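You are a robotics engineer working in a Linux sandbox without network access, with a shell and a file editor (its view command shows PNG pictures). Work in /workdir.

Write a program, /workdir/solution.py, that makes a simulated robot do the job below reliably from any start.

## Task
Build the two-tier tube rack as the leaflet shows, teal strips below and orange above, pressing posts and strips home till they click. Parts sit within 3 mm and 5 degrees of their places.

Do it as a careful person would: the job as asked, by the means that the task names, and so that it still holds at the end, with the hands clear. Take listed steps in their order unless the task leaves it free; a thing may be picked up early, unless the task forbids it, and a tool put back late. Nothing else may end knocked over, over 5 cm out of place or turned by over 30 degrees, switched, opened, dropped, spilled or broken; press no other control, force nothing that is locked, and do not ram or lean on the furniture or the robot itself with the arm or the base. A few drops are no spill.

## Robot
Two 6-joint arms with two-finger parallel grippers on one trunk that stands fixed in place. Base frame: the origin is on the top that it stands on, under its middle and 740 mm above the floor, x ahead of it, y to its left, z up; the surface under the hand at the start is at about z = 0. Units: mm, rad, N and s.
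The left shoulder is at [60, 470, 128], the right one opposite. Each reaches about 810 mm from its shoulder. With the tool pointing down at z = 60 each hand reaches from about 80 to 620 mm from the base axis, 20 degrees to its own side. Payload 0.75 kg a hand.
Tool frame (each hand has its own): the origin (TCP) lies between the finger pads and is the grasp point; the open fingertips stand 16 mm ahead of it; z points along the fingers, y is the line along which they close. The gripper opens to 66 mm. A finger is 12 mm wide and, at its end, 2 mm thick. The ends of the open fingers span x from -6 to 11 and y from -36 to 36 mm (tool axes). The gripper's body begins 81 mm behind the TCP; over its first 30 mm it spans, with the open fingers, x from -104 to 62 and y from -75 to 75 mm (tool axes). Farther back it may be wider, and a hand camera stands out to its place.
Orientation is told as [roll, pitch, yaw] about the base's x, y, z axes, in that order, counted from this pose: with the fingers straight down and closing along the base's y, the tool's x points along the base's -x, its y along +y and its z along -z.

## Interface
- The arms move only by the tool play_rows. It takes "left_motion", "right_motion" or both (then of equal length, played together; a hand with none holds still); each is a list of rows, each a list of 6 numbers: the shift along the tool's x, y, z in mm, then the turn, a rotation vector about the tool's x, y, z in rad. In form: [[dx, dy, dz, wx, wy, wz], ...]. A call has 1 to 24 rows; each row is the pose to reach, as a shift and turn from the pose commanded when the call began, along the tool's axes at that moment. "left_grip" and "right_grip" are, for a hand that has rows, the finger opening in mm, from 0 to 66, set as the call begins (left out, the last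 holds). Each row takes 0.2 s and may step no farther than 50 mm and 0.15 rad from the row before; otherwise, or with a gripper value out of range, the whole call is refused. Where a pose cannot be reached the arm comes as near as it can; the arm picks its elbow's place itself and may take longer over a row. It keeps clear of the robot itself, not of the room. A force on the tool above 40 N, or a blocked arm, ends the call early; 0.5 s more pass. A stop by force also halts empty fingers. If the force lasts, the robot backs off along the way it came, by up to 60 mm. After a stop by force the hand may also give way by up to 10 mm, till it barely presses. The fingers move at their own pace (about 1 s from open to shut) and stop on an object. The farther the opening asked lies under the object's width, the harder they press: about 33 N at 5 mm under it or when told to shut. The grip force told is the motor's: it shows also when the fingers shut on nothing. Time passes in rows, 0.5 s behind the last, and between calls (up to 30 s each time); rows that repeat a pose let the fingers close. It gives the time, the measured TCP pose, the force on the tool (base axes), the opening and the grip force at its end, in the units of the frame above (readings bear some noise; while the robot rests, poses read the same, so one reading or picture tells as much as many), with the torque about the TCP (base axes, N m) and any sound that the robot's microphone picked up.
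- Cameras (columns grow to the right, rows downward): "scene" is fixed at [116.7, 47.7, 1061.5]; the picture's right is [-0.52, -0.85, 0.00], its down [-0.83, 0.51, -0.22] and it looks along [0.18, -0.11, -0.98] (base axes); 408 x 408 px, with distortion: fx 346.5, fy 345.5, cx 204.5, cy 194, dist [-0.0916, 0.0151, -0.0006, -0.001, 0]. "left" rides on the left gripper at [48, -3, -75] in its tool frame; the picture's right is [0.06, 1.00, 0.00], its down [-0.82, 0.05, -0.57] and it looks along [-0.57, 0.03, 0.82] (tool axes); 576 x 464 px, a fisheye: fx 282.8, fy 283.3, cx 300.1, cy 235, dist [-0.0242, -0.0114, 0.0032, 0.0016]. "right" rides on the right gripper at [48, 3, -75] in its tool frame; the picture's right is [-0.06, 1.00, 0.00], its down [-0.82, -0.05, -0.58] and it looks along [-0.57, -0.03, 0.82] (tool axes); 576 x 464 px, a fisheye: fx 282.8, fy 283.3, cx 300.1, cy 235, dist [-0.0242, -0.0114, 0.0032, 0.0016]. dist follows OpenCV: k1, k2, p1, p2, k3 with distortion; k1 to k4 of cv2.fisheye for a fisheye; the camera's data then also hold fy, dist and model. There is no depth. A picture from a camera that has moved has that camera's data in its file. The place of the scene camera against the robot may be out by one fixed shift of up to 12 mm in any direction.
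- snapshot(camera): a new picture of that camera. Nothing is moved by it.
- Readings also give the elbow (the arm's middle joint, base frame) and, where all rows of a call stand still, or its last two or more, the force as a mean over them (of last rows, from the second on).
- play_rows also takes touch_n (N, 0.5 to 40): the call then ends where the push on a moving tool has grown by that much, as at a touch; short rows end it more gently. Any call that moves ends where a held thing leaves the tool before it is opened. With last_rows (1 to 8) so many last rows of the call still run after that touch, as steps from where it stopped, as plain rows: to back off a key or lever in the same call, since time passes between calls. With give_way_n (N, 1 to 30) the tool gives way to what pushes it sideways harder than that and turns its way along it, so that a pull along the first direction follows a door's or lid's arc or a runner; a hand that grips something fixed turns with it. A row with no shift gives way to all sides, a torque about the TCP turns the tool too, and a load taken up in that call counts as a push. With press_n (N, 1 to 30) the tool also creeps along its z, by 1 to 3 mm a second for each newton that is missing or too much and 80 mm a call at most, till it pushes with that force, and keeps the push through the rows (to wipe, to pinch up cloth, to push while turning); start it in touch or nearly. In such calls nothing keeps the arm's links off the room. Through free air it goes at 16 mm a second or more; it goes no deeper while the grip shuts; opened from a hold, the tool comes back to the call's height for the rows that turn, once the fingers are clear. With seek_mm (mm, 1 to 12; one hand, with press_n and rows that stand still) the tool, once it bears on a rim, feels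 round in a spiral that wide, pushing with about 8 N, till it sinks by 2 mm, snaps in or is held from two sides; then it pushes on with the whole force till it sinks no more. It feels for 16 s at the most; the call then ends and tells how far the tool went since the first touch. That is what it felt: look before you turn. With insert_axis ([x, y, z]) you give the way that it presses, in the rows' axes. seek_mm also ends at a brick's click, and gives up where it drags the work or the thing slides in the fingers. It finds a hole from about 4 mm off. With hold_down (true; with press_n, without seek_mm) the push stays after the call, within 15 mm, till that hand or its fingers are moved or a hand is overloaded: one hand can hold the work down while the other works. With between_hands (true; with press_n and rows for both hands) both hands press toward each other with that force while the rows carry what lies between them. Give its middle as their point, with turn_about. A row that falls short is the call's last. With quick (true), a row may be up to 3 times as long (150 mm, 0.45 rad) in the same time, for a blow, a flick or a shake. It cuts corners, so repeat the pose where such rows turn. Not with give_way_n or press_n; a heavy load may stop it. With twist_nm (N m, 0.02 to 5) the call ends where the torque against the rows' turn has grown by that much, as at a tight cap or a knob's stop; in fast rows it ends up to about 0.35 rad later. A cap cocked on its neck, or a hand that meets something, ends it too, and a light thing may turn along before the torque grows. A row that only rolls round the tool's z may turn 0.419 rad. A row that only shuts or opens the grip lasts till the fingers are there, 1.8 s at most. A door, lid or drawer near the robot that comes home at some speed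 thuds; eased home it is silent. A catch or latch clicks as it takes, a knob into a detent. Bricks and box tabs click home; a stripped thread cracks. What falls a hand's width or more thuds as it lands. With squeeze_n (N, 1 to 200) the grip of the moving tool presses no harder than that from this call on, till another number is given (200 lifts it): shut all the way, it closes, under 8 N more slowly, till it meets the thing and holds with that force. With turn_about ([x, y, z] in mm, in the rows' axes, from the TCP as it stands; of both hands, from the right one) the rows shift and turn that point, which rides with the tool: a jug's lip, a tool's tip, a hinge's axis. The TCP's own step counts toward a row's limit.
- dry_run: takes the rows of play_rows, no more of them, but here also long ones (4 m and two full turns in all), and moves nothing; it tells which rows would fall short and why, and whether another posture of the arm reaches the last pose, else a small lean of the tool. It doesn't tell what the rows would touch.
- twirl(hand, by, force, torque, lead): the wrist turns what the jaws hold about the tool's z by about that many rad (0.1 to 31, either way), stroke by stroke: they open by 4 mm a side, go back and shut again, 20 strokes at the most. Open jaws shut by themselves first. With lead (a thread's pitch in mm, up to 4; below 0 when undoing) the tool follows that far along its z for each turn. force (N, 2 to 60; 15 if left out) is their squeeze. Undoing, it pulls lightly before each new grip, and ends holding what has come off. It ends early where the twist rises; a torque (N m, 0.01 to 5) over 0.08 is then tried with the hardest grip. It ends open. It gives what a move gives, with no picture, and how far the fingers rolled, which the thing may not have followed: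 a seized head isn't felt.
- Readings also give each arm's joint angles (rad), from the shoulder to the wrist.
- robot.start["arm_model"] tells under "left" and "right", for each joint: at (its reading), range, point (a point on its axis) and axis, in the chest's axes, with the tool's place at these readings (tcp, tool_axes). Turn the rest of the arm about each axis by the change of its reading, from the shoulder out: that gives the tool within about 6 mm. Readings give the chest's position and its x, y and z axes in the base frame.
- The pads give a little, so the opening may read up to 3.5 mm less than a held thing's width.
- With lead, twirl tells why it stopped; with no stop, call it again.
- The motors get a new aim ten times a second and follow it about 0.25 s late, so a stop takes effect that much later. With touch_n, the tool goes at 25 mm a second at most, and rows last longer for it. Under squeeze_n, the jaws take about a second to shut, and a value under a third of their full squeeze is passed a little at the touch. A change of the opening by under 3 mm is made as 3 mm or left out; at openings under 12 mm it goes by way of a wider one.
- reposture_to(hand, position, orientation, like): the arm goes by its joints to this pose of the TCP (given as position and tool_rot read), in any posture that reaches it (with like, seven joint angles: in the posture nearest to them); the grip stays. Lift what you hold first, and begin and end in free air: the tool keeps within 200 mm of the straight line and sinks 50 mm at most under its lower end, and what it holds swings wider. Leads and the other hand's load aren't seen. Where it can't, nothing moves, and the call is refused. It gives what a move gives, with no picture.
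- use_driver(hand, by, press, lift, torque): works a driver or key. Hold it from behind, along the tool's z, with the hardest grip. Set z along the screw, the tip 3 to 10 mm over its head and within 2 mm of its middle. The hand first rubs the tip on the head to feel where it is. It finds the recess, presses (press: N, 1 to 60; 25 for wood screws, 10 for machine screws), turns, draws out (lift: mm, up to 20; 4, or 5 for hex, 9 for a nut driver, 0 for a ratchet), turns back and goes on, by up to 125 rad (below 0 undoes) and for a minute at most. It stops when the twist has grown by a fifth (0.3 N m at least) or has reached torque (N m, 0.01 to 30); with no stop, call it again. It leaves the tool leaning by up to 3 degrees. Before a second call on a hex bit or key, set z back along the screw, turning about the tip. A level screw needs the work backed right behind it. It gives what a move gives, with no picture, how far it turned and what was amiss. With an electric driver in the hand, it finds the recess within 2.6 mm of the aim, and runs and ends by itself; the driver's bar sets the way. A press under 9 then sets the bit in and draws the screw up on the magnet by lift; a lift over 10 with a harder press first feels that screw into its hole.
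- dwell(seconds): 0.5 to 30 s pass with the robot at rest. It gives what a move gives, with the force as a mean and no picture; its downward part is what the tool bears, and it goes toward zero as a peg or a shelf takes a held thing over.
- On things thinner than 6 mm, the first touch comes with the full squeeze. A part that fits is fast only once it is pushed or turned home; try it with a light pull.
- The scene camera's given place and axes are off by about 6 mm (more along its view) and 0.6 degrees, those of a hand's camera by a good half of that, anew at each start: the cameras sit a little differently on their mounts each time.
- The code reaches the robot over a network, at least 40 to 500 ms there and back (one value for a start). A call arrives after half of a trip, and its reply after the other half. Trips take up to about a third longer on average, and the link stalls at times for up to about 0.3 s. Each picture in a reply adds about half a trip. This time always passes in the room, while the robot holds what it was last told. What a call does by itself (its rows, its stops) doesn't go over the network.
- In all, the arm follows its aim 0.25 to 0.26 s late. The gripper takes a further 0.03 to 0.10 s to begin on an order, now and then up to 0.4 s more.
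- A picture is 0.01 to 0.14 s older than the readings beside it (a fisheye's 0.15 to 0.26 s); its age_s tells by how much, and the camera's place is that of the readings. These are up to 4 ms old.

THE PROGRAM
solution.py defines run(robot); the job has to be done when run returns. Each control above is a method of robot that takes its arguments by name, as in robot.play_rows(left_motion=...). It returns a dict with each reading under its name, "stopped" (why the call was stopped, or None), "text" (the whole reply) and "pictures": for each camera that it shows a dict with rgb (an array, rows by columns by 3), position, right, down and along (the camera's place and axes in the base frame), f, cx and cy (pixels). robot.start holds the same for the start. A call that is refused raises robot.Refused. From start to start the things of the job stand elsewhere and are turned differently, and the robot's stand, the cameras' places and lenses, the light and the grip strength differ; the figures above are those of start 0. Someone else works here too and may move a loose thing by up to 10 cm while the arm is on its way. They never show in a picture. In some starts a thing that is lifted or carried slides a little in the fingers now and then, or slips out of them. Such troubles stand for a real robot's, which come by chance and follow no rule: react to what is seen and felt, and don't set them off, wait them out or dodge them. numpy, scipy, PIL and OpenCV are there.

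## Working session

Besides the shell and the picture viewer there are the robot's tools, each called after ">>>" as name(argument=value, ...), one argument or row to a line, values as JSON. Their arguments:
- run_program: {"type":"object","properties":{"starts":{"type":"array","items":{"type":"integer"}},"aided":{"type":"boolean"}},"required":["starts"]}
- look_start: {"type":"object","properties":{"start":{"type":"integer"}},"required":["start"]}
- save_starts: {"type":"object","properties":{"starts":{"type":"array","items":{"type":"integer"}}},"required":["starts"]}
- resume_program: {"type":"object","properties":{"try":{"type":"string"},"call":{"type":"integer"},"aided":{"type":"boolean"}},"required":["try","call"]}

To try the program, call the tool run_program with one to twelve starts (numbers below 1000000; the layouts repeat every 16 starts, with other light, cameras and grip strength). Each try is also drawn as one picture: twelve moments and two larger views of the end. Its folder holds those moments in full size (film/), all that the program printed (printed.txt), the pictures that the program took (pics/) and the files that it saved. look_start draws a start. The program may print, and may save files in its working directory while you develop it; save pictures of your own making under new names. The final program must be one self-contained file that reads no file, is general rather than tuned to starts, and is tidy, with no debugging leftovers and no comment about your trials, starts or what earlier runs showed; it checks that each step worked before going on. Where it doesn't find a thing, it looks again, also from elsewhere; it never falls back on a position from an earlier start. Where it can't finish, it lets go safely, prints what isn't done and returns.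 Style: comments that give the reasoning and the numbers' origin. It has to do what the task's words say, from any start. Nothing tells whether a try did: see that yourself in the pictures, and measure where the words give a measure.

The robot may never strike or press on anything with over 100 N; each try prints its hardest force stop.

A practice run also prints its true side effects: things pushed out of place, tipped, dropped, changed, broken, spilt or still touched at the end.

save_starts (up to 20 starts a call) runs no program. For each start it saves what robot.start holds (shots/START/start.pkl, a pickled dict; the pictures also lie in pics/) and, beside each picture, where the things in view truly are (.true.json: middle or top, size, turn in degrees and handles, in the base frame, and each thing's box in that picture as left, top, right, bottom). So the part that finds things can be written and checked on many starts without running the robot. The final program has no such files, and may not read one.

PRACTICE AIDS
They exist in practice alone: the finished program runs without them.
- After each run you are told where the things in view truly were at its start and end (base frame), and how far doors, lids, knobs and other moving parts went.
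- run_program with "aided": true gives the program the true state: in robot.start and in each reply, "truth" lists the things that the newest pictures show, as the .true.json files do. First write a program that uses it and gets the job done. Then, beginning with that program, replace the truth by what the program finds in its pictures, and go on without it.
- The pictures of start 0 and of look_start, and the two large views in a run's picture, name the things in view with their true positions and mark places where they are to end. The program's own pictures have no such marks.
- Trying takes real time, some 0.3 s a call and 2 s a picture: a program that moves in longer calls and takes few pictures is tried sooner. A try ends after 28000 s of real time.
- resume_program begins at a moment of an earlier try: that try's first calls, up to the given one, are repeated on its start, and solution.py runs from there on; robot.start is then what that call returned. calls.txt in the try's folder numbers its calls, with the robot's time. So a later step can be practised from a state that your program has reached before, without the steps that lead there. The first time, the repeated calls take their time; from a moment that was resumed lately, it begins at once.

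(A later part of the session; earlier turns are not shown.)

```bash
cd /workdir; cat src/h_job.py | tail -n +331
```

```text
        fits = [Body(load.pieces, inverse(arm.mount) @ load.place, load.cov + more, carried=True) for more in (creep, slide)]
        for body in fits:
            body.cov = align(shot, shot.camera, np.zeros((6, 6)), [body] + self.scenery(), shot.mask, 3)[1][6:12, 6:12]
        slid = fits[1].support > 0.5 and fits[1].evidence > 1.1 * fits[0].evidence + 3.5
        # Of a post between the fingers, more or less shows with its lean: there, the share of edges found counts too.
        slid |= load.kind == "post" and fits[1].support > fits[0].support + 0.17 and fits[1].evidence > 0.9 * fits[0].evidence
        say("    load", "SLID" * int(slid), *[(b.seen, round(b.support, 2), round(b.evidence), step_to(load.place, arm.mount @ b.place) * [1, 1, 1, 57, 57, 57]) for b in fits])
        load.place, load.cov = arm.mount @ fits[int(slid)].place, fits[int(slid)].cov

    def sight_both(self, arm):
        """A close picture of the held part over its seat; False if the rack does not show where it should."""
        shot = arm.snapshot()
        there = self.sight_rack(shot, least=14)     # the hand hides most of the rack, but the rest is near
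        self.sight_load(arm, shot)
        return there

    def tool_for(self, arm, place):
        """The tool's pose with the held part at a place in the rack's axes."""
        return self.calibration.rack @ place @ inverse(arm.load.place)

    def off_seat(self, arm, target, points):
        """How far these points of the held part are from their places, in the rack's axes."""
        return apply(inverse(self.calibration.rack) @ arm.true_pose() @ arm.load.place, points) - apply(target, points)

    def hover(self, arm, target, height):
        """A wide look at the rack, and then a close one from over the seat; once more, if the two disagree."""
        kind, over = arm.load.kind, shifted(target, height * Z)
        marks = grid_of([-RAIL_X, RAIL_X], np.linspace(-POST_Y, POST_Y, 5), [30 if kind == "post" else target[2, 3]])
        for _ in range(2):
            self.sight_load(arm, self.look_at_rack(arm, marks, over))
            if min(arm.slack(arm.joints(self.tool_for(arm, place))) for place in (target, over)) < -0.08:
                raise Setback("the seat is out of reach with the part held like this")
            # A strip or a rail would hide the very rail that it is to meet: it steps aside, towards the arm.
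            side = np.sign(apply(inverse(self.calibration.rack), arm.shoulder)[0] - target[0, 3]) * (kind not in RODS)
            self.travel(arm, arm.joints(self.tool_for(arm, shifted(over, 28 * side * X))), hold=1)
            if self.sight_both(arm):
                break

    def look_at_rack(self, arm, points, held_at=None):
        """A picture of these points of the rack, measured against the rack, which may have been pushed or moved."""
        for attempt, doubt in enumerate((2, 8, 2, 8)):
            if attempt == 2:
                self.relocate_rack()
            self.calibration.loosen_rack((doubt, doubt, doubt / 130))
            near = None if held_at is None else arm.joints(self.tool_for(arm, held_at))
            shot = self.look(arm, apply(self.calibration.rack, points), near, 200)
            if self.sight_rack(shot):
                return shot
        raise Setback("the rack does not show from close by")

    def push_on(self, arm, target):
        """Tries the part on its pins, socket or posts in a spiral of light touches, and presses it home once it sinks."""
        kind, entry = arm.load.kind, ENTRY[arm.load.kind]
        keys = np.outer([1] if kind == "post" else [1, -1], KEY[kind] * X)
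        self.hover(arm, target, entry + 16)
        point = apply(self.calibration.rack @ target, keys).mean(0)
        # The shoulder lowers the part along an arc, which is to pass through the aim where the part enters.
        arc = arm.rates(point + entry * Z)[:, 1]
        arm.clicked = False
        for offset in SPIRAL * SEARCH_PITCH[kind]:
            def over():
                return shifted(self.tool_for(arm, shifted(target, offset + (entry - 1) * Z)), 6 * arc / arc[2])

            arm.line(over(), pace=12, hold=1)
            self.sight_both(arm)
            arm.settle(over(), apply(arm.load.place, keys), [0.8, 0.8, 2.5], 5)
            say("    over", offset, *self.off_seat(arm, target, keys))
            arm.sink(point, entry + 14)
            height = self.off_seat(arm, target, keys)[:, 2].mean()
            say("      down", *self.off_seat(arm, target, keys), arm.force)
            # On the rim, a part is as high as its entry; with one end only on a pin or post, half as high.
            if height < (0.7 if "strip" in kind else 0.45) * entry and self.press_home(arm, target, keys):
                return True
            self.lift(arm, max(entry + 5 - self.off_seat(arm, target, keys)[:, 2].min(), 4))
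            self.calibration.loosen_rack((0.7, 0.7, 0.005))
            arm.load.cov = arm.load.cov + hold_doubt(arm.load.place, [0.5 * Z], [0.015 * Y])
        return False

    def press_home(self, arm, target, keys):
        """Presses till it clicks; push fits take up to 30 N. A rail has no click, and only has to be down."""
        kind, point, home = arm.load.kind, apply(arm.load.place, keys).mean(0), apply(self.calibration.rack @ target, keys).mean(0)
        if kind == "rail":
            return abs(arm.press(point, home, 16, 10)[2]) < 4.5
        off = arm.press(point, home, 36, 3.5 if kind == "post" else 10)
        if kind == "post" and not arm.clicked and off[2] < -3.5:
            self.press_top(arm, target)
            return True
        return arm.clicked

    def press_top(self, arm, seat):
        """In a weak grip a post slides before it clicks. It is left in its socket, and the shut fingers press on its top."""
        post, R = Thing("post", self.calibration.rack @ seat), arm.true_pose()[:3, :3]
        tip = FINGERTIPS[0] - 5 * np.clip(3 * R[2, 0], -1, 1) * X       # of leaning fingertips, the lower corner
        self.release(arm)
        self.loose.append(post)

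        def over(height):
            return pose(post.line()[1] + height * Z - R @ tip, R)

        for _ in range(3):
            arm.line(over(25), grip=66, hold=4)
            self.refit(post, arm.snapshot(), True)      # till it is home, it leans in its socket
            arm.grip(0)
            arm.line(over(7), hold=1)
            arm.settle(over(7), [tip], [1, 1, 2.5], 5)
            arm.sink(post.line()[1], 13)
            off = arm.press(tip, post.line()[1], 36, 5)
            self.lift(arm, 20)
            if arm.clicked or np.abs(off).max() < 4:    # having borne the whole force, it is home in any case
                return self.loose.remove(post)
        raise Setback("a post does not click")

    def lay_tube(self, arm, target, attempt):
        """A tube has under 1 mm to spare at each end. So one end is dipped into its pocket and slid to the back wall.

        A second attempt dips and slides farther, in case the tube is not where it is thought to be in the fingers.
        """
        self.hover(arm, target, 28)

        def dipped(k, angle, out, up):
            end = target[:3, 3] + k * TUBE_LENGTH / 2 * X
            return self.tool_for(arm, pose(end + k * out * X + up * Z, rot_y(k * angle)) @ pose(-end) @ target)

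        # First the end that the camera sees, if the arm allows.
        seen = -np.sign((target @ inverse(arm.load.place))[0, 0])
        first = max((seen, -seen), key=lambda k: min(arm.slack(arm.joints(dipped(k, 0.08, 0, 18))), 0.03))
        ends, pads = np.outer([1, -1], TUBE_LENGTH / 2 * X), -(arm.load.place[:3, 3] @ arm.load.place[:3, 0]) * X
        angle, back, out, up = ((0.08, -6, 3, 2.5), (0.11, -10, 7, 0))[attempt]
        for k in (first, -first):
            arm.line(dipped(k, angle, back, 18), hold=1)
            arm.settle(dipped(k, angle, back, 18), arm.load.line(), [2, 1.8, 4], 3)
            for place in (dipped(k, angle, back, up), dipped(k, angle, out, up), dipped(k, 0, out - 0.5, 2)):
                arm.line(place, pace=5, free=False)
                say("    tube", k, *self.off_seat(arm, target, ends), arm.force)
            arm.sink(apply(self.calibration.rack @ target, pads), 12)
            height = self.off_seat(arm, target, pads)[2]
            say("    tube down", round(height, 1), pads[0].round(), *self.off_seat(arm, target, ends), arm.force)
            # With an end on top of a wall, its middle would stay 6.5 mm too high; with nothing under it, it sinks on.
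            if -6 < height < 4 + 1.5 * attempt:
                return True
            self.lift(arm, 20 - min(height, 2))
        return False

    def inspect_rail(self, arm, seat):
        """A rail has no click to vouch for it. An end that has missed its post lies 13 mm or more too high."""
        for _ in range(2):
            self.calibration.loosen_rack((2, 2, 0.015))
            rack = self.calibration.rack
            rail, turned = [Thing("rail", rack @ seat @ pose(rotation=rot_z(turn)), spread(2, 2, 5, 0.02, 0.05, 0.02))
                            for turn in FACINGS["rail"]]
            shot = self.look(arm, rail.line(5))
            self.sight_rack(shot, [rail])
            align(shot, shot.camera, shot.cov, [turned] + self.scenery(), shot.mask, 3)
            off = apply(inverse(rack), rail.line()) - Thing("rail", seat).line()
            say("    check", rail.seen, round(rail.support, 2), round(turned.support, 2), *off)
            if turned.evidence > 1.1 * rail.evidence:
                rail = turned
            elif off[:, 2].max() < 7.5 and rail.support > 0.4:
                return
        self.loose.append(rail)
        raise Setback("a rail is not in its seat")

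    def inspect_tubes(self, arm, wanted, newest=None):
        """Looks at the ends of the tubes of one tier, till each end of those `wanted` has been seen in its pocket.

        A tube that shows out of its pocket twice, or once with no picture to the contrary, is taken to be loose again.
        """
        tier = [part for part in self.built if part.kind == "tube" and part.place[2, 3] == wanted[0].place[2, 3]]
        votes = {(part, k): 0 for part in tier for k in (1, -1)}
        for _ in range(4):
            open_ends = [(part, k) for (part, k), vote in votes.items() if vote == -1 or vote == 0 and part in wanted]
            if not open_ends:
                break
            ends = np.array([part.place[:3, 3] + k * x * X for part, k in open_ends for x in (95, 115)])
            shot = self.look_at_rack(arm, ends)
            for part, k in votes:
                votes[part, k] += {True: 1, None: 0, False: -1}[pocket_filled(shot, self.calibration.rack @ part.place, k)]
            say("    pockets", [(int(part.place[1, 3]), vote) for (part, k), vote in votes.items() if vote < 1])
        astray = [part for part in tier if min(votes[part, 1], votes[part, -1]) < 0]
        for part in astray:
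            self.built.remove(part)
            part.place, part.perched = self.calibration.rack @ part.place, True
            if part is newest:
                self.lost = part
            else:
                self.loose.append(part)
        if astray:
            raise Setback("a tube is not in its pockets")

    def deliver(self, plan):
        """Brings the held part into its seat, and checks that it is there."""
        arm, kind = plan.arm, plan.thing.kind
        target = inverse(self.calibration.rack) @ plan.target
        for attempt in range(2):
            if self.lay_tube(arm, target, attempt) if kind == "tube" else self.push_on(arm, target):
                break
            self.lift(arm, 25)
        else:
            if "strip" in kind:     # a tube that sticks out would be in its way
                self.put_aside(arm)
                self.inspect_tubes(arm, [part for part in self.built if part.kind == "tube"][-5:])
            raise Setback(f"a {kind} does not go in")
        self.release(arm)
        if kind == "rail":
            self.inspect_rail(arm, plan.seat)
        self.built.append(Thing(kind, plan.seat))
        self.built[-1].source = plan.source
        if kind == "tube":
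            self.inspect_tubes(arm, self.built[-1:], self.built[-1])

    # ------------------------------------------------------------ step by step

    def recover(self):
        """Gets the hands free."""
        for arm in sorted(self.arms, key=lambda arm: arm is not self.busy):
            if arm.load and arm.opening < 5:
                self.lost, arm.load = arm.load, None
                self.lost.place = arm.true_pose() @ self.lost.place
            if arm is self.busy:
                self.lift(arm)
            if arm.load:
                self.call_up(arm)
                self.put_aside(arm)

    def open_step(self):
        """The first step of the leaflet that is not done: its number, the kind of part, and the empty seats."""
        for number, (kind, seats) in enumerate(STEPS):
            seats = [seat for seat in seats if not any(np.allclose(part.place[:3, 3], seat[:3, 3]) for part in self.built)]
            if seats:
                return number, kind, seats

    def carry_out(self, plan):
        if plan.thing.fallen and plan.thing.kind not in RODS:
            return self.turn_up(plan)
        plan = self.take(plan)
        self.lift(plan.arm)
        if plan.seat is None:
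            self.set_down(plan.arm, plan.target)
        else:
            self.deliver(plan)

    def build(self):
        """Moves part after part. A step may take two moves for each seat, as with relays, and 16 more for setbacks."""
        moves, trouble = [0] * len(STEPS), None
        while step := self.open_step():
            number, kind, seats = step
            if not moves[number] and not trouble:
                self.checkpoint(number)
            moves[number] += 1
            if moves[number] > 2 * len(STEPS[number][1]) + 16:
                raise Failed(f"a {kind} could not be put in ({trouble})")
            try:
                if trouble:
                    self.recover()
                    trouble = None
                self.watch()
                if perched := [thing for thing in self.loose if thing.perched]:
                    self.take_down(perched[0])
                else:
                    self.search(kind, len(seats))
                    self.carry_out(self.choose(kind, seats))
            except Setback as setback:
                say("SETBACK", setback)
                trouble = setback
        self.checkpoint(len(STEPS))

    def checkpoint(self, number):
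        pass

    def withdraw(self):
        """Leaves the hands empty and clear of everything."""
        for _ in range(3):
            try:
                if any(arm.load for arm in self.arms):
                    self.recover()
                if self.busy:
                    self.travel(self.busy, self.resting(self.busy), grip=66)
                return
            except Setback as setback:
                print(f"Held up while withdrawing: {setback}.")

    def missing(self):
        counts = {kind: COUNT[kind] - sum(part.kind == kind for part in self.built) for kind in COUNT}
        return ", ".join(f"{count} x {kind}" for kind, count in counts.items() if count)


def run(robot):
    job = Job(robot)
    try:
        job.survey()
        job.build()
        print("The rack is built.")
    except (Failed, Setback, robot.Refused) as reason:
        say("FAILED", reason)
        print(f"Not done: {reason}. Not built in: {job.missing()}.")
    job.withdraw()
```

```bash
cd /workdir; cat src/g_world.py
```

```text
# ---------------------------------------------------------------- what stands where

def tier(foot, strip):
    return [("tube", [pose((0, i * POCKET_PITCH, foot + POCKET_FLOOR + TUBE_RADIUS)) for i in range(-2, 3)]),
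            (strip, [pose((k * RAIL_X, 0, foot + RAIL_TOP), rot_z(np.pi / 2)) for k in (1, -1)])]


# The leaflet's steps 2 to 7: a kind of part, and its seats in the rack's axes.
STEPS = (tier(PLATE_TOP, "teal strip")
         + [("post", [standing_at(*xy) for xy in grid_of([-RAIL_X, RAIL_X], [-POST_Y, POST_Y])]),
            ("rail", [rail_place(k, UPPER_FOOT) @ inverse(ALONG) for k in (1, -1)])]
         + tier(UPPER_FOOT, "orange strip"))
COUNT = {kind: sum(len(seats) for other, seats in STEPS if other == kind) for kind in PIECES}

# Where each hand looks down at first: x, y (towards its own side) and its heading; together they cover the table.
OVERVIEWS = [(350, -30, -1.0), (370, 80, -1.57), (370, 330, -1.57), (170, 230, 0), (350, 230, 0), (540, 230, 0)]
BY_THE_WALL = [(520, 440, 0), (400, 470, 1.57), (250, 440, 0)]


class Failed(Exception):
    """A step that cannot be done."""


class World:
    """The arms, the rack with what is built in, and the loose parts; and the ways to look at them."""

    def __init__(self, robot):
        self.robot, self.calibration = robot, Calibration()
        self.arms = [Arm(robot, side, self.calibration) for side in SIGN]
        self.rng = np.random.default_rng(1)
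        self.loose, self.built = [], []
        # Till the table has been seen, all of it is taken to be as high as a standing post.
        self.fixed, self.wood = furniture([])
        self.fixed = np.maximum(self.fixed, 140)
        self.busy = None
        self.lost = None        # a part that has gone missing, where it was last
        self.watched = None     # the pictures of all three cameras from before the last move
        for arm in self.arms:
            arm.take_command()

    # ------------------------------------------------------------ room

    def relief(self, without=None, finished=False):
        """All that stands on the table, but for one thing; if `finished`, with the whole rack built."""
        heights, rack = self.fixed.copy(), self.calibration.rack
        # Wood is as high as a cradle's ribs, except for the floor between them under a cradled tube. Any other
        # raised tube lies on something, perhaps unseen, that the fingers must not take along.
        floor = np.zeros_like(heights)
        for thing in self.loose:
            if self.cradled(thing):
                paint(floor, *apply(thing.place, [(-30, 0, 0), (30, 0, 0)]), 26)
                for x in (-68, 68):
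                    paint(heights, *apply(upright(thing.kind, thing.place), [(x, -20, 5), (x, 20, 5)]), 8)
            elif thing.kind == "tube" and thing.place[2, 3] > 12:
                paint(heights, *thing.line() - 4.5 * Z, 12)
        heights = np.maximum(heights, self.wood * np.where(floor > 0, 9, 28)).astype(np.float32)
        for y in np.linspace(-84, 84, 9):
            paint(heights, *apply(rack, [(-102, y, PLATE_TOP), (102, y, PLATE_TOP)]), 20)
        for k in (1, -1):
            paint_thing(heights, "rail", rack @ rail_place(k, PLATE_TOP) @ inverse(ALONG))
        for part in [Thing(kind, seat) for kind, seats in STEPS for seat in seats] if finished else self.built:
            paint_thing(heights, part.kind, rack @ part.place)
        for thing in self.loose:
            if thing is not without:
                paint_thing(heights, thing.kind, thing.place)
        return Relief(heights)

    def cradled(self, thing):
        """Whether it is a tube at a cradle's height (22 mm), level, with wood beside it."""
        beside = cells_of(apply(upright(thing.kind, thing.place), grid_of([-40, 0, 40], np.arange(-120, 121, 15), [0])))
        return (thing.kind == "tube" and thing.place[2, 3] > 16 and abs(thing.place[2, 0]) < 0.04
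                and self.wood[tuple(beside.T)].sum() > 5)

    def carried(self, arm):
        """The points of the hand and of what it holds, in tool axes."""
        points = hand_points(arm.opening)
        if arm.load:
            line = arm.load.line(25) - 6 * arm.true_pose()[2, :3] * (arm.load.kind in RODS)
            points = np.r_[points, line]
        return points

    def resting(self, arm):
        """Beside its own shoulder, out of the other arm's way and above everything; its camera faces the table's middle."""
        k = SIGN[arm.side]
        return arm.joints(pose((215, 440 * k, 330), rot_z(-1.15 * k) @ DOWN))

    def call_up(self, arm):
        """One arm works at a time, or none; the other rests."""
        if self.busy not in (None, arm):
            self.travel(self.busy, self.resting(self.busy), hold=1, grip=None if self.busy.load else 66)
        self.busy = arm

    def travel(self, arm, goal, **options):
        return arm.follow(way_to(arm, goal, self.relief(), self.carried(arm)), **options)

    # ------------------------------------------------------------ looking

    def overview(self, arm, target, heading, distance):
        """A picture from above a spot, leaning and turning no more than the arm's length and the walls require."""
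        target = np.r_[target[:2], 0.0]
        sideways = np.cross(unit((target - arm.shoulder) * [1, 1, 0]), Z)
        changes = grid_of(np.arange(-8, 17) * 0.06, np.arange(-3, 4) * 0.25)
        turns = [rot_vec(lean * sideways) @ rot_z(heading + turn) @ rot_y(-0.05) @ DOWN for lean, turn in changes]
        tools = np.array([pose(target - R @ (distance * unit([-0.17, 0, 1]) + arm.mount[:3, 3]), R) for R in turns])
        costs = pose_costs(arm, shifted(tools, -20 * Z), 66, self.relief(), 20) + np.abs(changes) @ [12, 6]
        if costs.min() > 18:
            return []
        self.call_up(arm)
        self.travel(arm, arm.joints(tools[costs.argmin()]), hold=1, grip=None if arm.load else 66)
        return [arm.snapshot()]

    def look(self, arm, points, near=None, distance=220, aim=-4 * Z):
        """A picture that shows the points, taken with the joints close to `near`, so that their errors are alike."""
        self.call_up(arm)
        opening = arm.opening if arm.load else 66
        carried = self.carried(arm) if arm.load else hand_points(opening)
        q = vantage(arm, points, arm.q if near is None else near, self.relief(), carried, opening, self.rng, distance, aim)
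        if q is not None:
            self.travel(arm, q, hold=1, grip=None if arm.load else opening)
        return arm.snapshot()

    def rack_bodies(self, place=None):
        """The rack as it is built so far. Rods mirror the rack around them, so they only count as hiding it."""
        place = self.calibration.rack if place is None else place
        solid, rods = list(BASE), []
        for part in self.built:
            pieces = [(shape, part.place @ T) for shape, T in SLEEVES.get(part.kind, part.pieces)]
            (rods if part.kind in RODS else solid).extend(pieces)
        return [Body(solid, place), Body(rods, place, traced=False)]

    def scenery(self, without=None):
        """The rack and the loose parts, as bodies that only hide a part or lie behind it."""
        return [Body(body.pieces, body.place, traced=False) for body in self.rack_bodies() + self.loose if body is not without]

    def sight_rack(self, shot, others=(), least=50):
        """Measures the camera against the rack, and other bodies with it. False if the rack is not there."""
        arm, bodies = shot.arm, self.rack_bodies() + list(others)
        if arm.load:
            bodies.append(Body(arm.load.pieces, inverse(arm.mount) @ arm.load.place, carried=True, traced=False))
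        shot.locate()
        camera, cov = align(shot, shot.camera, self.calibration.camera_cov(arm, shot.q, True), bodies, shot.mask, 3)
        say("    rack", bodies[0].seen, round(bodies[0].support, 2), round(bodies[0].firmness, 2), step_to(shot.camera, camera)[:3])
        if bodies[0].seen < least or bodies[0].support < 0.45 or bodies[0].firmness < 0.3:
            return False
        self.calibration.learn(arm, shot.q, camera, cov[:6, :6])
        shot.locate()
        return True

    def find_rack(self, shots):
        """Searches whole pictures for the rack. It looks the same when turned by half, so the nearer turn is kept."""
        for shot in shots:
            for place in find_plates(PlanView(shot, 15))[:2]:
                if place[:3, 0] @ self.calibration.rack[:3, 0] < 0:
                    place = place @ pose(rotation=rot_z(np.pi))
                bodies = self.rack_bodies(place)
                bodies[0].cov = spread(12, 12, 0, 0, 0, 0.06)
                align(shot, shot.camera, shot.cov, bodies, shot.mask, 3)
                if bodies[0].seen > 250 and bodies[0].support > 0.6:
                    self.calibration.set_rack(bodies[0].place, (25, 25, 0.1))
                    return self.sight_rack(shot)
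        return False

    def balance_white(self, arm, shots):
        """The plate is white, which shows the camera's colour cast."""
        spots = apply(self.calibration.rack, grid_of(np.linspace(-70, 70, 8), np.linspace(-80, 80, 8), [PLATE_TOP]))
        colours = np.log(8 + np.concatenate(
            [shot.colours(shot.pixels(apply(inverse(shot.camera), spots))[None])[0, shot.shows(spots)] for shot in shots]))
        colours = colours[colours.max(1) < 5.5]      # not burnt out
        if len(colours):
            arm.white = np.median(colours[:, [0, 2]] - colours[:, [1]], axis=0)

    def sweep(self, arm, jitter=0.0):
        k = SIGN[arm.side]
        views = np.array(OVERVIEWS + (BY_THE_WALL if k < 0 else []))
        views += jitter * self.rng.uniform(-1, 1, views.shape) * [40, 40, 0.5]
        return [shot for x, y, heading in views for shot in self.overview(arm, (x, k * y), k * heading, 400)]

    def survey(self):
        """Finds the rack, calibrates both arms on it, and lists the loose parts."""
        for arm in self.arms:
            self.travel(arm, self.resting(arm))
        shots, found = [], False
        for arm in self.arms:
            mine = self.sweep(arm)
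            found = found or self.find_rack(mine)
            if not found:
                mine = self.sweep(arm, 1.0)
                if not self.find_rack(mine):
                    raise Failed("the rack's base is not to be seen")
                found = True
            close = self.look_around(self.calibration.rack[:3, 3], 290, arm)
            for shot in mine[:1] + close + mine[1:]:
                self.calibration.travelled(arm.side, 600)
                self.sight_rack(shot)
            self.calibration.travelled(arm.side, 2000)
            for shot in mine + close:
                shot.locate()
            self.balance_white(arm, mine + close)
            shots += mine
        for shot in shots:
            shot.locate()
        self.fixed, self.wood = furniture([PlanView(shot, 0) for shot in shots])
        beside = GROUND[(self.fixed > 500) & (np.abs(GROUND[..., 0] - 250) < 100)][:, 1]
        self.arms[1].wall = shoulder_of("right")[1] - beside.max(initial=GROUND[0, 0, 1])
        self.gather(shots, list(PIECES))
        for thing in self.loose:
            thing.fallen = False

    def look_around(self, spot, distance=380, arm=None):
        """Two pictures from above a spot, so turned that what the fingers hide in one shows in the other."""
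        arm = arm or min(self.arms, key=lambda arm: np.linalg.norm(arm.shoulder - spot))
        heading = np.arctan2(*(spot - arm.shoulder)[1::-1]) + self.rng.uniform(-0.3, 0.3)
        return [shot for turn in (0.9, -0.9) for shot in self.overview(arm, spot, heading + turn, distance)]

    def relocate_rack(self):
        """The rack is not where it was: looks for it near there, then all over."""
        spot = self.calibration.rack[:3, 3]
        if not (self.find_rack(self.look_around(spot)) or any(self.find_rack(self.sweep(arm, 1.0)) for arm in self.arms)):
            raise Failed("the rack is not to be seen")

    def on_rack(self, thing):
        return (np.abs(apply(inverse(self.calibration.rack), thing.line(9))[:, :2]) < [122, 104]).all(1).any()

    def stock(self, kind):
        return [thing for thing in self.loose if thing.kind == kind]

    def lacking(self, kind):
        return COUNT[kind] - sum(thing.kind == kind for thing in self.loose + self.built)

    def watch(self):
        """With the arms at rest, each camera takes a picture. Should a part go missing, the next ones show where it went."""
        self.call_up(None)
        before = self.watched
        self.watched = [SceneShot(self.robot.snapshot(camera="scene")["pictures"]["scene"])] + [arm.snapshot() for arm in self.arms]
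        if self.lost:
            lost, self.lost = self.lost, None
            self.find_again(lost, before)

    def find_again(self, lost, before):
        """Looks for a change in the shape of the lost part; failing that, for the part itself where it was last."""
        kind, known, scene = lost.kind, len(self.loose), self.watched[0]
        before[0].camera = scene.camera = align(scene, scene.camera, scene.cov, self.rack_bodies(), None, 3)[0]
        for shot in self.watched[1:]:
            self.sight_rack(shot)
        for shot in before[1:] + self.watched[1:]:
            shot.locate()
        line = Thing(kind, lost.source).line(9) + 8 * Z * (kind not in RODS)
        place = find_newcomer([Change(*pair, line) for pair in zip(before, self.watched)], lost.length)
        if place is not None:
            thing = Thing(kind, place)
            thing.perched = self.on_rack(thing) or kind != "tube" and thing.line()[:, 2].max() > 30
            if not thing.perched and kind not in RODS:
                thing.place = pose(place[:3, 3] * [1, 1, 0], rot_z(np.arctan2(place[1, 0], place[0, 0])))
            thing.fallen = True
            self.loose.append(thing)
        elif lost.perched:
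            self.loose.append(lost)
        else:
            self.gather(self.look_around(lost.place[:3, 3]), [kind])
        for thing in self.loose[known:]:
            thing.misses = lost.misses * thing.overlaps(lost, 16)

    def search(self, kind, needed):
        """While too few are known, looks all over the table from new viewpoints."""
        for arm in 2 * sorted(self.arms, key=lambda arm: arm is not self.busy):
            if len(self.stock(kind)) < needed:
                self.gather(self.sweep(arm, 1.0), [kind])
        if not self.stock(kind):
            raise Failed(f"no {kind} is to be found")

    def gather(self, shots, kinds):
        """Lists the parts of these kinds that the pictures show; while some are lacking, doubtful ones get a closer look."""
        doubtful = self.list_things(shots, kinds)
        for kind in kinds:
            for thing in [thing for thing in doubtful if thing.kind == kind][:self.lacking(kind) + 2]:
                if self.lacking(kind) and not any(thing.overlaps(other, 16) for other in self.stock(kind)):
                    self.list_things(self.look_around(thing.place[:3, 3], 260), [kind])

    def list_things(self, shots, kinds):
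        """Adds the parts that clearly show to the loose ones, as far as any are lacking. Gives the rest, likeliest first."""
        rack = self.calibration.rack
        bars = [kind for kind in kinds if kind != "post" or len(kinds) == 1]     # a post lies only after a fall
        found = [bar for shot in shots for bar in find_bars(PlanView(shot, 12), bars)]
        if "post" in kinds:     # they stand in a wooden block
            wood = cv2.dilate(furniture([PlanView(shot, 20) for shot in shots])[1].astype(np.uint8), disc(8))
            found += [top for top in find_post_tops(shots) if wood[tuple(cells_of(top[2][:3, 3]))]]
        known = self.loose + [Thing(part.kind, rack @ part.place) for part in self.built] + [
            Thing("rail", rack @ rail_place(k, PLATE_TOP) @ inverse(ALONG)) for k in (1, -1)]
        clear, doubtful, tried = [], [], []
        for score, kind, place in sorted(found, key=lambda f: -f[0]):
            thing = Thing(kind, place)
            taken = [other for other in known + clear
                     if other.kind == kind or other.kind == "tube" and kind == "post" and not thing.standing]
            if (any(thing.overlaps(other, 16) for other in taken) or score < LEAST_SCORE[kind]
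                    or any(thing.overlaps(other, 5) for other in tried if other.kind == kind)
                    or self.fixed[tuple(cells_of(place[:3, 3]))] > 60):
                continue
            tried.append(thing)
            thing = examine(kind, place, shots, tumbled=len(kinds) == 1)
            thing.score = score + thing.support
            say("  candidate", kind, round(score, 2), round(thing.support, 2), thing.place[:3, 3].round())
            if not any(thing.overlaps(other, 10) for other in taken):
                (clear if thing.support > LEAST_SUPPORT[kind] else doubtful).append(thing)
        for thing in sorted(clear, key=lambda thing: -thing.score):
            if self.lacking(thing.kind):
                self.loose.append(thing)
                if thing.kind in RODS and not thing.standing:
                    thing.trace(shots)
        return sorted(doubtful, key=lambda thing: -thing.score)


def examine(kind, place, shots, tumbled):
    """Fits a part near this place; a rail with its pockets either way round."""
    options = [Thing(kind, place @ pose(rotation=rot_z(turn)), Thing(kind, place).doubt(1.3)) for turn in FACINGS[kind]]
    thing = max(options, key=lambda option: option.fit(shots))
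    thing.fallen = True
    if tumbled and kind not in RODS and thing.support < LEAST_SUPPORT[kind]:
        # On another side its edges do not fit, but its outline does: that covers at least its narrowest view.
        areas = [max(match_outlines(shot, kind, place), key=lambda match: match[0]) for shot in thing.best_shots(shots)[:2]]
        if areas:
            thing.place = areas[0][1]
            thing.support = np.mean([area for area, _ in areas]) / LEAST_AREA[kind.split()[-1]] * LEAST_SUPPORT[kind]
            say("    outline", [round(area) for area, _ in areas])
    return thing


LEAST_AREA = {"strip": 1000, "rail": 2200}
LEAST_SCORE = {"tube": 0.4, "post": 0.45, "teal strip": 0.33, "orange strip": 0.33, "rail": 0.33}
LEAST_SUPPORT = {"tube": 0.55, "post": 0.33, "teal strip": 0.35, "orange strip": 0.35, "rail": 0.55}


def say(*words):
    with np.printoptions(precision=1, suppress=True, linewidth=200):
        print(*words)
```

```bash
cd /workdir; cat src/d_arm.py
```

```text
# ---------------------------------------------------------------- the arms
# Six joints: waist, shoulder (from upright), elbow (from stretched), forearm roll, wrist pitch, wrist roll.
# Lengths and ranges come from the robot's arm model; the ranges are kept clear of the stops, of the
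# stretched elbow and of the straight wrist, where small moves of the tool need large ones of the joints.

UPPER_ARM, FOREARM, HAND = 305.9, 300.0, 199.8
ARM_KINK = 0.1974       # the upper arm is L-shaped: its chord leans this much at a reading of 0
JOINT_LOW = np.array([-2.2, -1.2, 0.36, -1.9, 0.25, -2.9])
JOINT_HIGH = np.array([2.2, 1.33, 2.6, 1.9, 2.08, 2.9])
COMMAND_LOW, COMMAND_HIGH = JOINT_LOW - [0.1, 0.1, 0.16, 0.1, 0.15, 0.1], JOINT_HIGH + 0.08
DOWN = np.diag([-1.0, 1.0, -1.0])       # the tool's axes at roll = pitch = yaw = 0
SIGN = {"left": 1, "right": -1}
SHOULDER, SINK_STEP = np.eye(6)[1], 0.0065
BEARING = 12.0      # N upward: more than the joints' friction shows, so the hand stands on something


def shoulder_of(side):
    return np.array([60.0, 470.0 * SIGN[side], 128.0])


def chain(shoulder, q):
    """The elbow, the wrist, the joints' axes and the tool's pose."""
    waist = rot_z(q[0])
    upper, fore = waist @ rot_y(q[1]), waist @ rot_y(q[1] + q[2])
    hand = fore @ rot_z(q[3]) @ rot_y(q[4]) @ rot_z(q[5])
    elbow = shoulder + UPPER_ARM * upper[:, 2]
    wrist = elbow + FOREARM * fore[:, 2]
    axes = np.array([Z, waist[:, 1], waist[:, 1], fore[:, 2], (fore @ rot_z(q[3]))[:, 1], hand[:, 2]])
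    return elbow, wrist, axes, pose(wrist + HAND * hand[:, 2], hand)


def tool_at(shoulder, q):
    return chain(shoulder, q)[3]


def jacobian(shoulder, q, point):
    """How a point carried by the tool shifts and how the tool turns with each joint, in base axes."""
    elbow, wrist, axes, _ = chain(shoulder, q)
    return np.r_[np.cross(axes, point - np.array([shoulder, shoulder, elbow, wrist, wrist, wrist])).T, axes.T]


def joints_for(shoulder, T):
    """The elbow-up joint angles for a tool pose, or for many; out of reach, the elbow comes out stretched."""
    wrist = T[..., :3, 3] - HAND * T[..., :3, 2] - shoulder
    x, y, z = np.moveaxis(wrist, -1, 0)
    elbow = np.arccos(np.clip((x * x + y * y + z * z - UPPER_ARM ** 2 - FOREARM ** 2) / (2 * UPPER_ARM * FOREARM), -1, 1))
    waist = np.arctan2(y, x)
    lean = np.arctan2(np.hypot(x, y), z) - np.arctan2(FOREARM * np.sin(elbow), UPPER_ARM + FOREARM * np.cos(elbow))
    along, across = pointing(waist, lean + elbow), pointing(waist + np.pi / 2, np.pi / 2 + 0 * waist)
    M = np.stack([np.cross(across, along), across, along], -2) @ T[..., :3, :3]
    return np.stack([waist, lean, elbow, np.arctan2(M[..., 1, 2], M[..., 0, 2]), np.arccos(np.clip(M[..., 2, 2], -1, 1)),
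                     np.arctan2(M[..., 2, 1], -M[..., 2, 0])], -1)


def pointing(azimuth, lean):
    return np.stack([np.cos(azimuth) * np.sin(lean), np.sin(azimuth) * np.sin(lean), np.cos(lean)], -1)


def between(A, B, share):
    """A pose on the straight way from A to B."""
    return nudged(A, share * step_to(A, B))


class Calibration:
    """A Kalman filter for what the motors' readings leave out, and for where the rack stands.

    Each arm has six joint offsets, a fixed error at the tool, and a further one that drifts as the arm
    travels. Every picture of the rack measures the camera against the rack and so corrects them all.
    """

    OFFSETS = np.array([0.02, 0.025, 0.03, 0.04, 0.05, 0.05])       # "mostly 2 to 6 degrees" in all
    FIXED = np.array([1.5, 1.0, 1.5, 0.005, 0.005, 0.005])          # the camera mount's turn is about 0.3 degrees
    DRIFT = np.array([0.9, 0.9, 0.9, 0.003, 0.003, 0.003])          # what a fit of the above leaves over
    RACK = slice(36, 39)

    def __init__(self):
        self.state = np.zeros(39)
        self.cov = spread(*np.tile(np.r_[self.OFFSETS, self.FIXED, self.DRIFT], 2), 15, 15, 0.04)

    def part(self, side, index):
        first = 6 * index + (0 if side == "left" else 18)
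        return slice(first, first + 6)

    def offsets(self, side):
        return self.state[self.part(side, 0)]

    def tool_error(self, side):
        return nudged(np.eye(4), self.state[self.part(side, 1)] + self.state[self.part(side, 2)])

    @property
    def rack(self):
        x, y, yaw = self.state[self.RACK]
        return pose((x, y, 0), rot_z(yaw))

    def set_rack(self, place, sigmas):
        self.state[self.RACK] = place[0, 3], place[1, 3], np.arctan2(place[1, 0], place[0, 0])
        self.cov[self.RACK] = self.cov[:, self.RACK] = 0
        self.loosen_rack(sigmas)

    def loosen_rack(self, sigmas):
        self.cov[self.RACK, self.RACK] += spread(*sigmas)

    def travelled(self, side, distance):
        kept, drift = np.exp(-distance / 400), self.part(side, 2)
        self.state[drift] *= kept
        self.cov[drift] *= kept
        self.cov[:, drift] *= kept
        self.cov[drift, drift] += spread(*self.DRIFT) * (1 - kept ** 2)

    def sensitivity(self, arm, q, with_rack):
        """How the state moves the arm's camera, as a step along the camera's axes."""
        tool = arm.true_pose(q)
        camera = tool @ arm.mount
        back = np.kron(np.eye(2), camera[:3, :3].T)

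        def carried_by(T):
            axes = T[:3, :3].T
            return back @ np.block([[axes.T, np.cross(axes, camera[:3, 3] - T[:3, 3]).T], [np.zeros((3, 3)), axes.T]])

        H = np.zeros((6, 39))
        H[:, self.part(arm.side, 0)] = back @ jacobian(arm.shoulder, q + self.offsets(arm.side), camera[:3, 3])
        H[:, self.part(arm.side, 1)] = H[:, self.part(arm.side, 2)] = carried_by(tool)
        if with_rack:
            H[:, self.RACK] = -carried_by(pose(self.rack[:3, 3]))[:, [0, 1, 5]]
        return H

    def camera_cov(self, arm, q, with_rack):
        H = self.sensitivity(arm, q, with_rack)
        return H @ self.cov @ H.T + spread(0.15, 0.15, 0.15, 0.0007, 0.0007, 0.0007)    # the readings' noise

    def learn(self, arm, q, camera, cov):
        """Takes over a camera pose (against the rack) that was fitted with camera_cov as its prior."""
        prior = self.camera_cov(arm, q, True)
        gain = self.cov @ self.sensitivity(arm, q, True).T @ np.linalg.inv(prior)
        self.state = self.state + gain @ step_to(arm.true_pose(q) @ arm.mount, camera)
        self.cov = self.cov + gain @ (cov - prior) @ gain.T


class Setback(Exception):
    """Something went wrong that another attempt may put right."""


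class Arm:
    """Moves one arm by its joint readings, making up for the joints' sag and friction.

    A joint comes to rest at command + sag - friction * direction; both are estimated from every move.
    """

    FRICTION = np.array([0.0045, 0.013, 0.012, 0.003, 0.003, 0.003])    # half the dead band seen at reversals
    STIFFNESS = np.array([43e3, 265e3, 227e3, 100e3, 80e3, 10e3])        # N mm/rad: torque readings against lag

    def __init__(self, robot, side, calibration):
        self.robot, self.side, self.calibration = robot, side, calibration
        self.shoulder = shoulder_of(side)
        self.clicked = False
        self.wall = 110.0 if side == "right" else np.inf    # from the shoulder; the survey measures it
        self.note(robot.start)
        self.command, self.load = self.q.copy(), None       # the load's place is in tool axes
        self.direction, self.white = np.zeros(6), np.zeros(2)
        self.play = np.column_stack([[0, 0.012, 0.007, 0, 0, 0], self.FRICTION])
        self.play_cov = np.array([spread(0.006, 0.3 * f) for f in self.FRICTION])
        self.lens = Picture(robot.start["pictures"][side])
        self.mount = self.read_mount = inverse(self.read_pose(robot.start)) @ self.lens.place
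        self.mount_support = 0.4
        self.find_fingers(self.lens)

    def read_pose(self, reply):
        return pose(reply[self.side + "_position"],
                    Rotation.from_euler("xyz", reply[self.side + "_tool_rot"]).as_matrix() @ DOWN)

    def note(self, reply):
        self.reply = reply
        # The pose and the joint angles are read with noise of their own, about 0.2 mm each: take the mean.
        k, angles = -SIGN[self.side], np.array(reply[self.side + "_joint angles"])[[0, 1, 3, 4, 5, 6]]
        by_angles = angles * [k, 1, 1, k, 1, k] + [0, ARM_KINK, -ARM_KINK, 0, 0, 0]
        by_pose = joints_for(self.shoulder, self.read_pose(reply))
        self.q = (by_angles + by_pose) / 2 if np.abs(by_pose - by_angles).max() < 0.02 else by_angles
        self.opening = reply[self.side + "_grip_width"]
        self.force = np.array(reply[self.side + "_ft_force"], float)
        self.clicked |= "heard: snap" in reply.get("text", "")

    def true_pose(self, q=None):
        q = self.q if q is None else q
        return tool_at(self.shoulder, q + self.calibration.offsets(self.side)) @ self.calibration.tool_error(self.side)

    def joints(self, T):
        """The readings at which the tool truly has this pose."""
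        flange = T @ inverse(self.calibration.tool_error(self.side))
        return joints_for(self.shoulder, flange) - self.calibration.offsets(self.side)

    def elbow_room(self, q):
        """A folded arm's upper link, 100 mm wide, sticks out backward: it nears the wall as the waist turns inward."""
        lean, inward = q[..., 1] - ARM_KINK, -SIGN[self.side] * q[..., 0]
        return self.wall - (20 * np.cos(lean) - 300 * np.sin(lean)) * np.sin(inward) - 50 * np.abs(np.cos(inward))

    def off_wall(self, q):
        """The upper link brought forward till it is clear of the wall; the hand keeps its direction and rises."""
        while self.elbow_room(q) < 0 and q[1] < ARM_KINK:
            q = q + [0, 0.01, -0.01, 0, 0, 0]
        return q

    def slack(self, q):
        """How far the joints are from the nearest end of their ranges, or from the wall, in rad."""
        return np.minimum(np.minimum(q - JOINT_LOW, JOINT_HIGH - q).min(-1), self.elbow_room(q) / 100)

    def take_command(self):
        """Rows count from the commanded pose, which no reading tells; a move to a stated pose makes it known."""
        for rise in (0, 15, 40):        # it is refused close to the robot's own body
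            self.command = np.clip(self.joints(shifted(self.true_pose(), rise * Z)) - self.play[:, 0], COMMAND_LOW, COMMAND_HIGH)
            T = tool_at(self.shoulder, self.command)
            try:
                return self.note(self.robot.reposture_to(
                    hand=self.side, position=T[:3, 3].tolist(), like=list(self.reply[self.side + "_joint angles"]),
                    orientation=Rotation.from_matrix(T[:3, :3] @ DOWN).as_euler("xyz").tolist()))
            except self.robot.Refused:
                self.command = self.q - self.play[:, 0]

    def send(self, commands, grip=None, **options):
        """Plays commanded joint angles as rows, split where a row would be too long. False if they fell short."""
        way, last = [], self.command
        for q in np.clip(commands, COMMAND_LOW, COMMAND_HIGH):
            way += list(self.in_rows(last, q, 46, 0.14))
            last = q
        if grip is not None:
            options[self.side + "_grip"] = float(grip)
        for first in range(0, len(way), 24):
            chunk, start, before = way[first:first + 24], tool_at(self.shoulder, self.command), self.q
            options[self.side + "_motion"] = [step_to(start, tool_at(self.shoulder, q)).tolist() for q in chunk]
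            self.note(self.robot.play_rows(**options))
            self.calibration.travelled(self.side, np.abs(self.q - before) @ [400, 500, 400, 150, 200, 150])
            self.command = chunk[-1]
            if self.reply["stopped"]:
                self.command = self.q.copy()
                raise Setback(self.reply["stopped"])
            if self.load and self.opening < 5:
                raise Setback("the part has slipped out of the fingers")
            if "out of reach" in self.reply["text"]:
                self.take_command()
                return False
        return True

    def follow(self, targets, grip=None, hold=0, free=True, **options):
        """Leads the readings through the targets. A joint that hardly has to move is left to its friction."""
        commands, before, last = [], self.q, self.q
        for q in targets:
            self.direction = np.sign(q - last) * (np.abs(q - last) > 0.0008)
            last = np.where(self.direction != 0, q, last)
            commands.append(last - self.play[:, 0] + self.direction * self.play[:, 1])
        done = self.send(commands + commands[-1:] * hold, grip, **options)
        if done and free:
            self.learn_play(self.direction != 0, self.q - before)
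        return done

    def learn_play(self, driven, moved):
        for j in np.flatnonzero(driven):
            # The sag goes with the posture. A joint that stuck shows only that its friction is at least the lag.
            self.play_cov[j, 0, 0] += min(0.02 * np.abs(moved[[1, 2, j]]).sum(), 0.006) ** 2 + 0.0007 ** 2
            stuck = 0.0015 * (abs(moved[j]) < 0.0007)
            h = np.array([1, -self.direction[j]])
            gain = self.play_cov[j] @ h / (h @ self.play_cov[j] @ h + 0.0013 ** 2)
            self.play[j] += gain * (self.q[j] - self.command[j] - stuck * self.direction[j] - h @ self.play[j])
            self.play_cov[j] -= np.outer(gain, h @ self.play_cov[j])

    def in_rows(self, start, goal, shift, turn):
        """Joint angles up to the goal, all turning evenly, in as few rows as keep within this shift and turn."""
        for count in range(1, 120):
            way = np.linspace(start, goal, count + 1)
            poses = [tool_at(self.shoulder, q) for q in way]
            steps = (step_to(a, b) for a, b in zip(poses, poses[1:]))
            if all(np.linalg.norm(s[:3]) < shift and np.linalg.norm(s[3:]) < turn for s in steps):
                break
        return way[1:]

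    def swing_way(self, start, goal):
        return [self.off_wall(q) for q in self.in_rows(start, goal, 42, 0.13)]

    def line(self, T, pace=25.0, **options):
        """Straight to a true pose, by `pace` mm a row."""
        start = self.true_pose()
        step = step_to(start, T)
        count = int(max(np.linalg.norm(step[:3]), 300 * np.linalg.norm(step[3:])) / pace) + 1
        return self.follow([self.joints(between(start, T, (i + 1) / count)) for i in range(count)], **options)

    def settle(self, T, points, tolerance, tries=5, most_force=np.inf):
        """Corrects till the given points of the tool's frame are within tolerance (per base axis) of their aims."""
        for attempt in range(tries + 1):
            miss = apply(T, points) - apply(self.true_pose(), points)
            if np.linalg.norm(miss / tolerance, axis=1).max() < 1:
                return True
            if attempt == tries or self.force[2] > most_force or not self.line(T, hold=1):
                return False

    def poised(self, q):
        """The command that leaves the joints at these readings, the shoulder just about to move down."""
        return q - self.play[:, 0] + SHOULDER * self.play[1, 1]

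    def rates(self, point):
        """How a point (base axes) that the tool carries moves with each joint."""
        return jacobian(self.shoulder, self.q + self.calibration.offsets(self.side), point)[:3]

    def sink(self, point, most):
        """Lowers a point (base axes) till it meets something, by `most` mm at the most.

        The shoulder moves alone: were the other joints driven too, they would push the hand aside once it is
        stopped. A step is about 3 mm, and a touch ends with a push of 3 to 8 N.
        """
        rest, drop = self.q, -self.rates(point)[2]
        for count in range(1, int(most / drop[1] / SINK_STEP) + 2):
            before = self.q
            self.send([self.poised(rest) + SHOULDER * SINK_STEP * count] * 2)
            say("        sink", round(drop @ (self.q - before), 1), round(drop[1] * SINK_STEP, 1), self.force[2])
            # The first step may be spent on taking up the friction.
            if count > 1 and drop @ (self.q - before) < 0.4 * drop[1] * SINK_STEP or self.clicked:
                return

    def press(self, point, home, most, deepest):
        """Presses a point of the tool's frame straight down, harder and harder up to `most` N, and eases off again.

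        It ends at a click, or where the point gives way: `deepest` mm under its home, or 10 mm aside. Gives how far
        from its home the point was then. The joints are springs: each is commanded past its reading by its share
        of the load, so the hand stays put.
        """
        rest, give = self.poised(self.q), -self.rates(home)[2] / self.STIFFNESS
        for force in range(8, most + 1, 4):
            self.send(rest + np.outer([force - 2, force, force], give))
            off = apply(self.true_pose(), point) - home
            say("      press", force, off, self.force, self.clicked)
            if self.clicked or np.linalg.norm(self.force) > 33 or off[2] < -deepest or np.abs(off[:2]).max() > 10:
                break
        self.send(rest + np.outer(np.linspace(force, 0, 4)[1:], give))
        say("      eased", self.force, self.clicked, self.opening)
        return off

    def grip(self, opening, rows=1, **options):
        return self.send([self.command] * rows, opening, **options)

    def snapshot(self):
        data = self.robot.snapshot(camera=self.side)["pictures"][self.side]
        if self.mount_support < 0.85 and not self.load:
            self.find_fingers(Picture(data))
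        return Shot(data, self)

    def find_fingers(self, picture):
        """The camera sits several mm off its stated place; the picture that shows the fingers best tells by how much."""
        body = Body(fingers(self.opening), inverse(self.read_mount), spread(4, 4, 4, 0.005, 0.005, 0.005), carried=True)
        align(picture, np.eye(4), np.zeros((6, 6)), [body], searches=3)
        if body.support > self.mount_support:
            self.mount, self.mount_support = inverse(body.place), body.support
```

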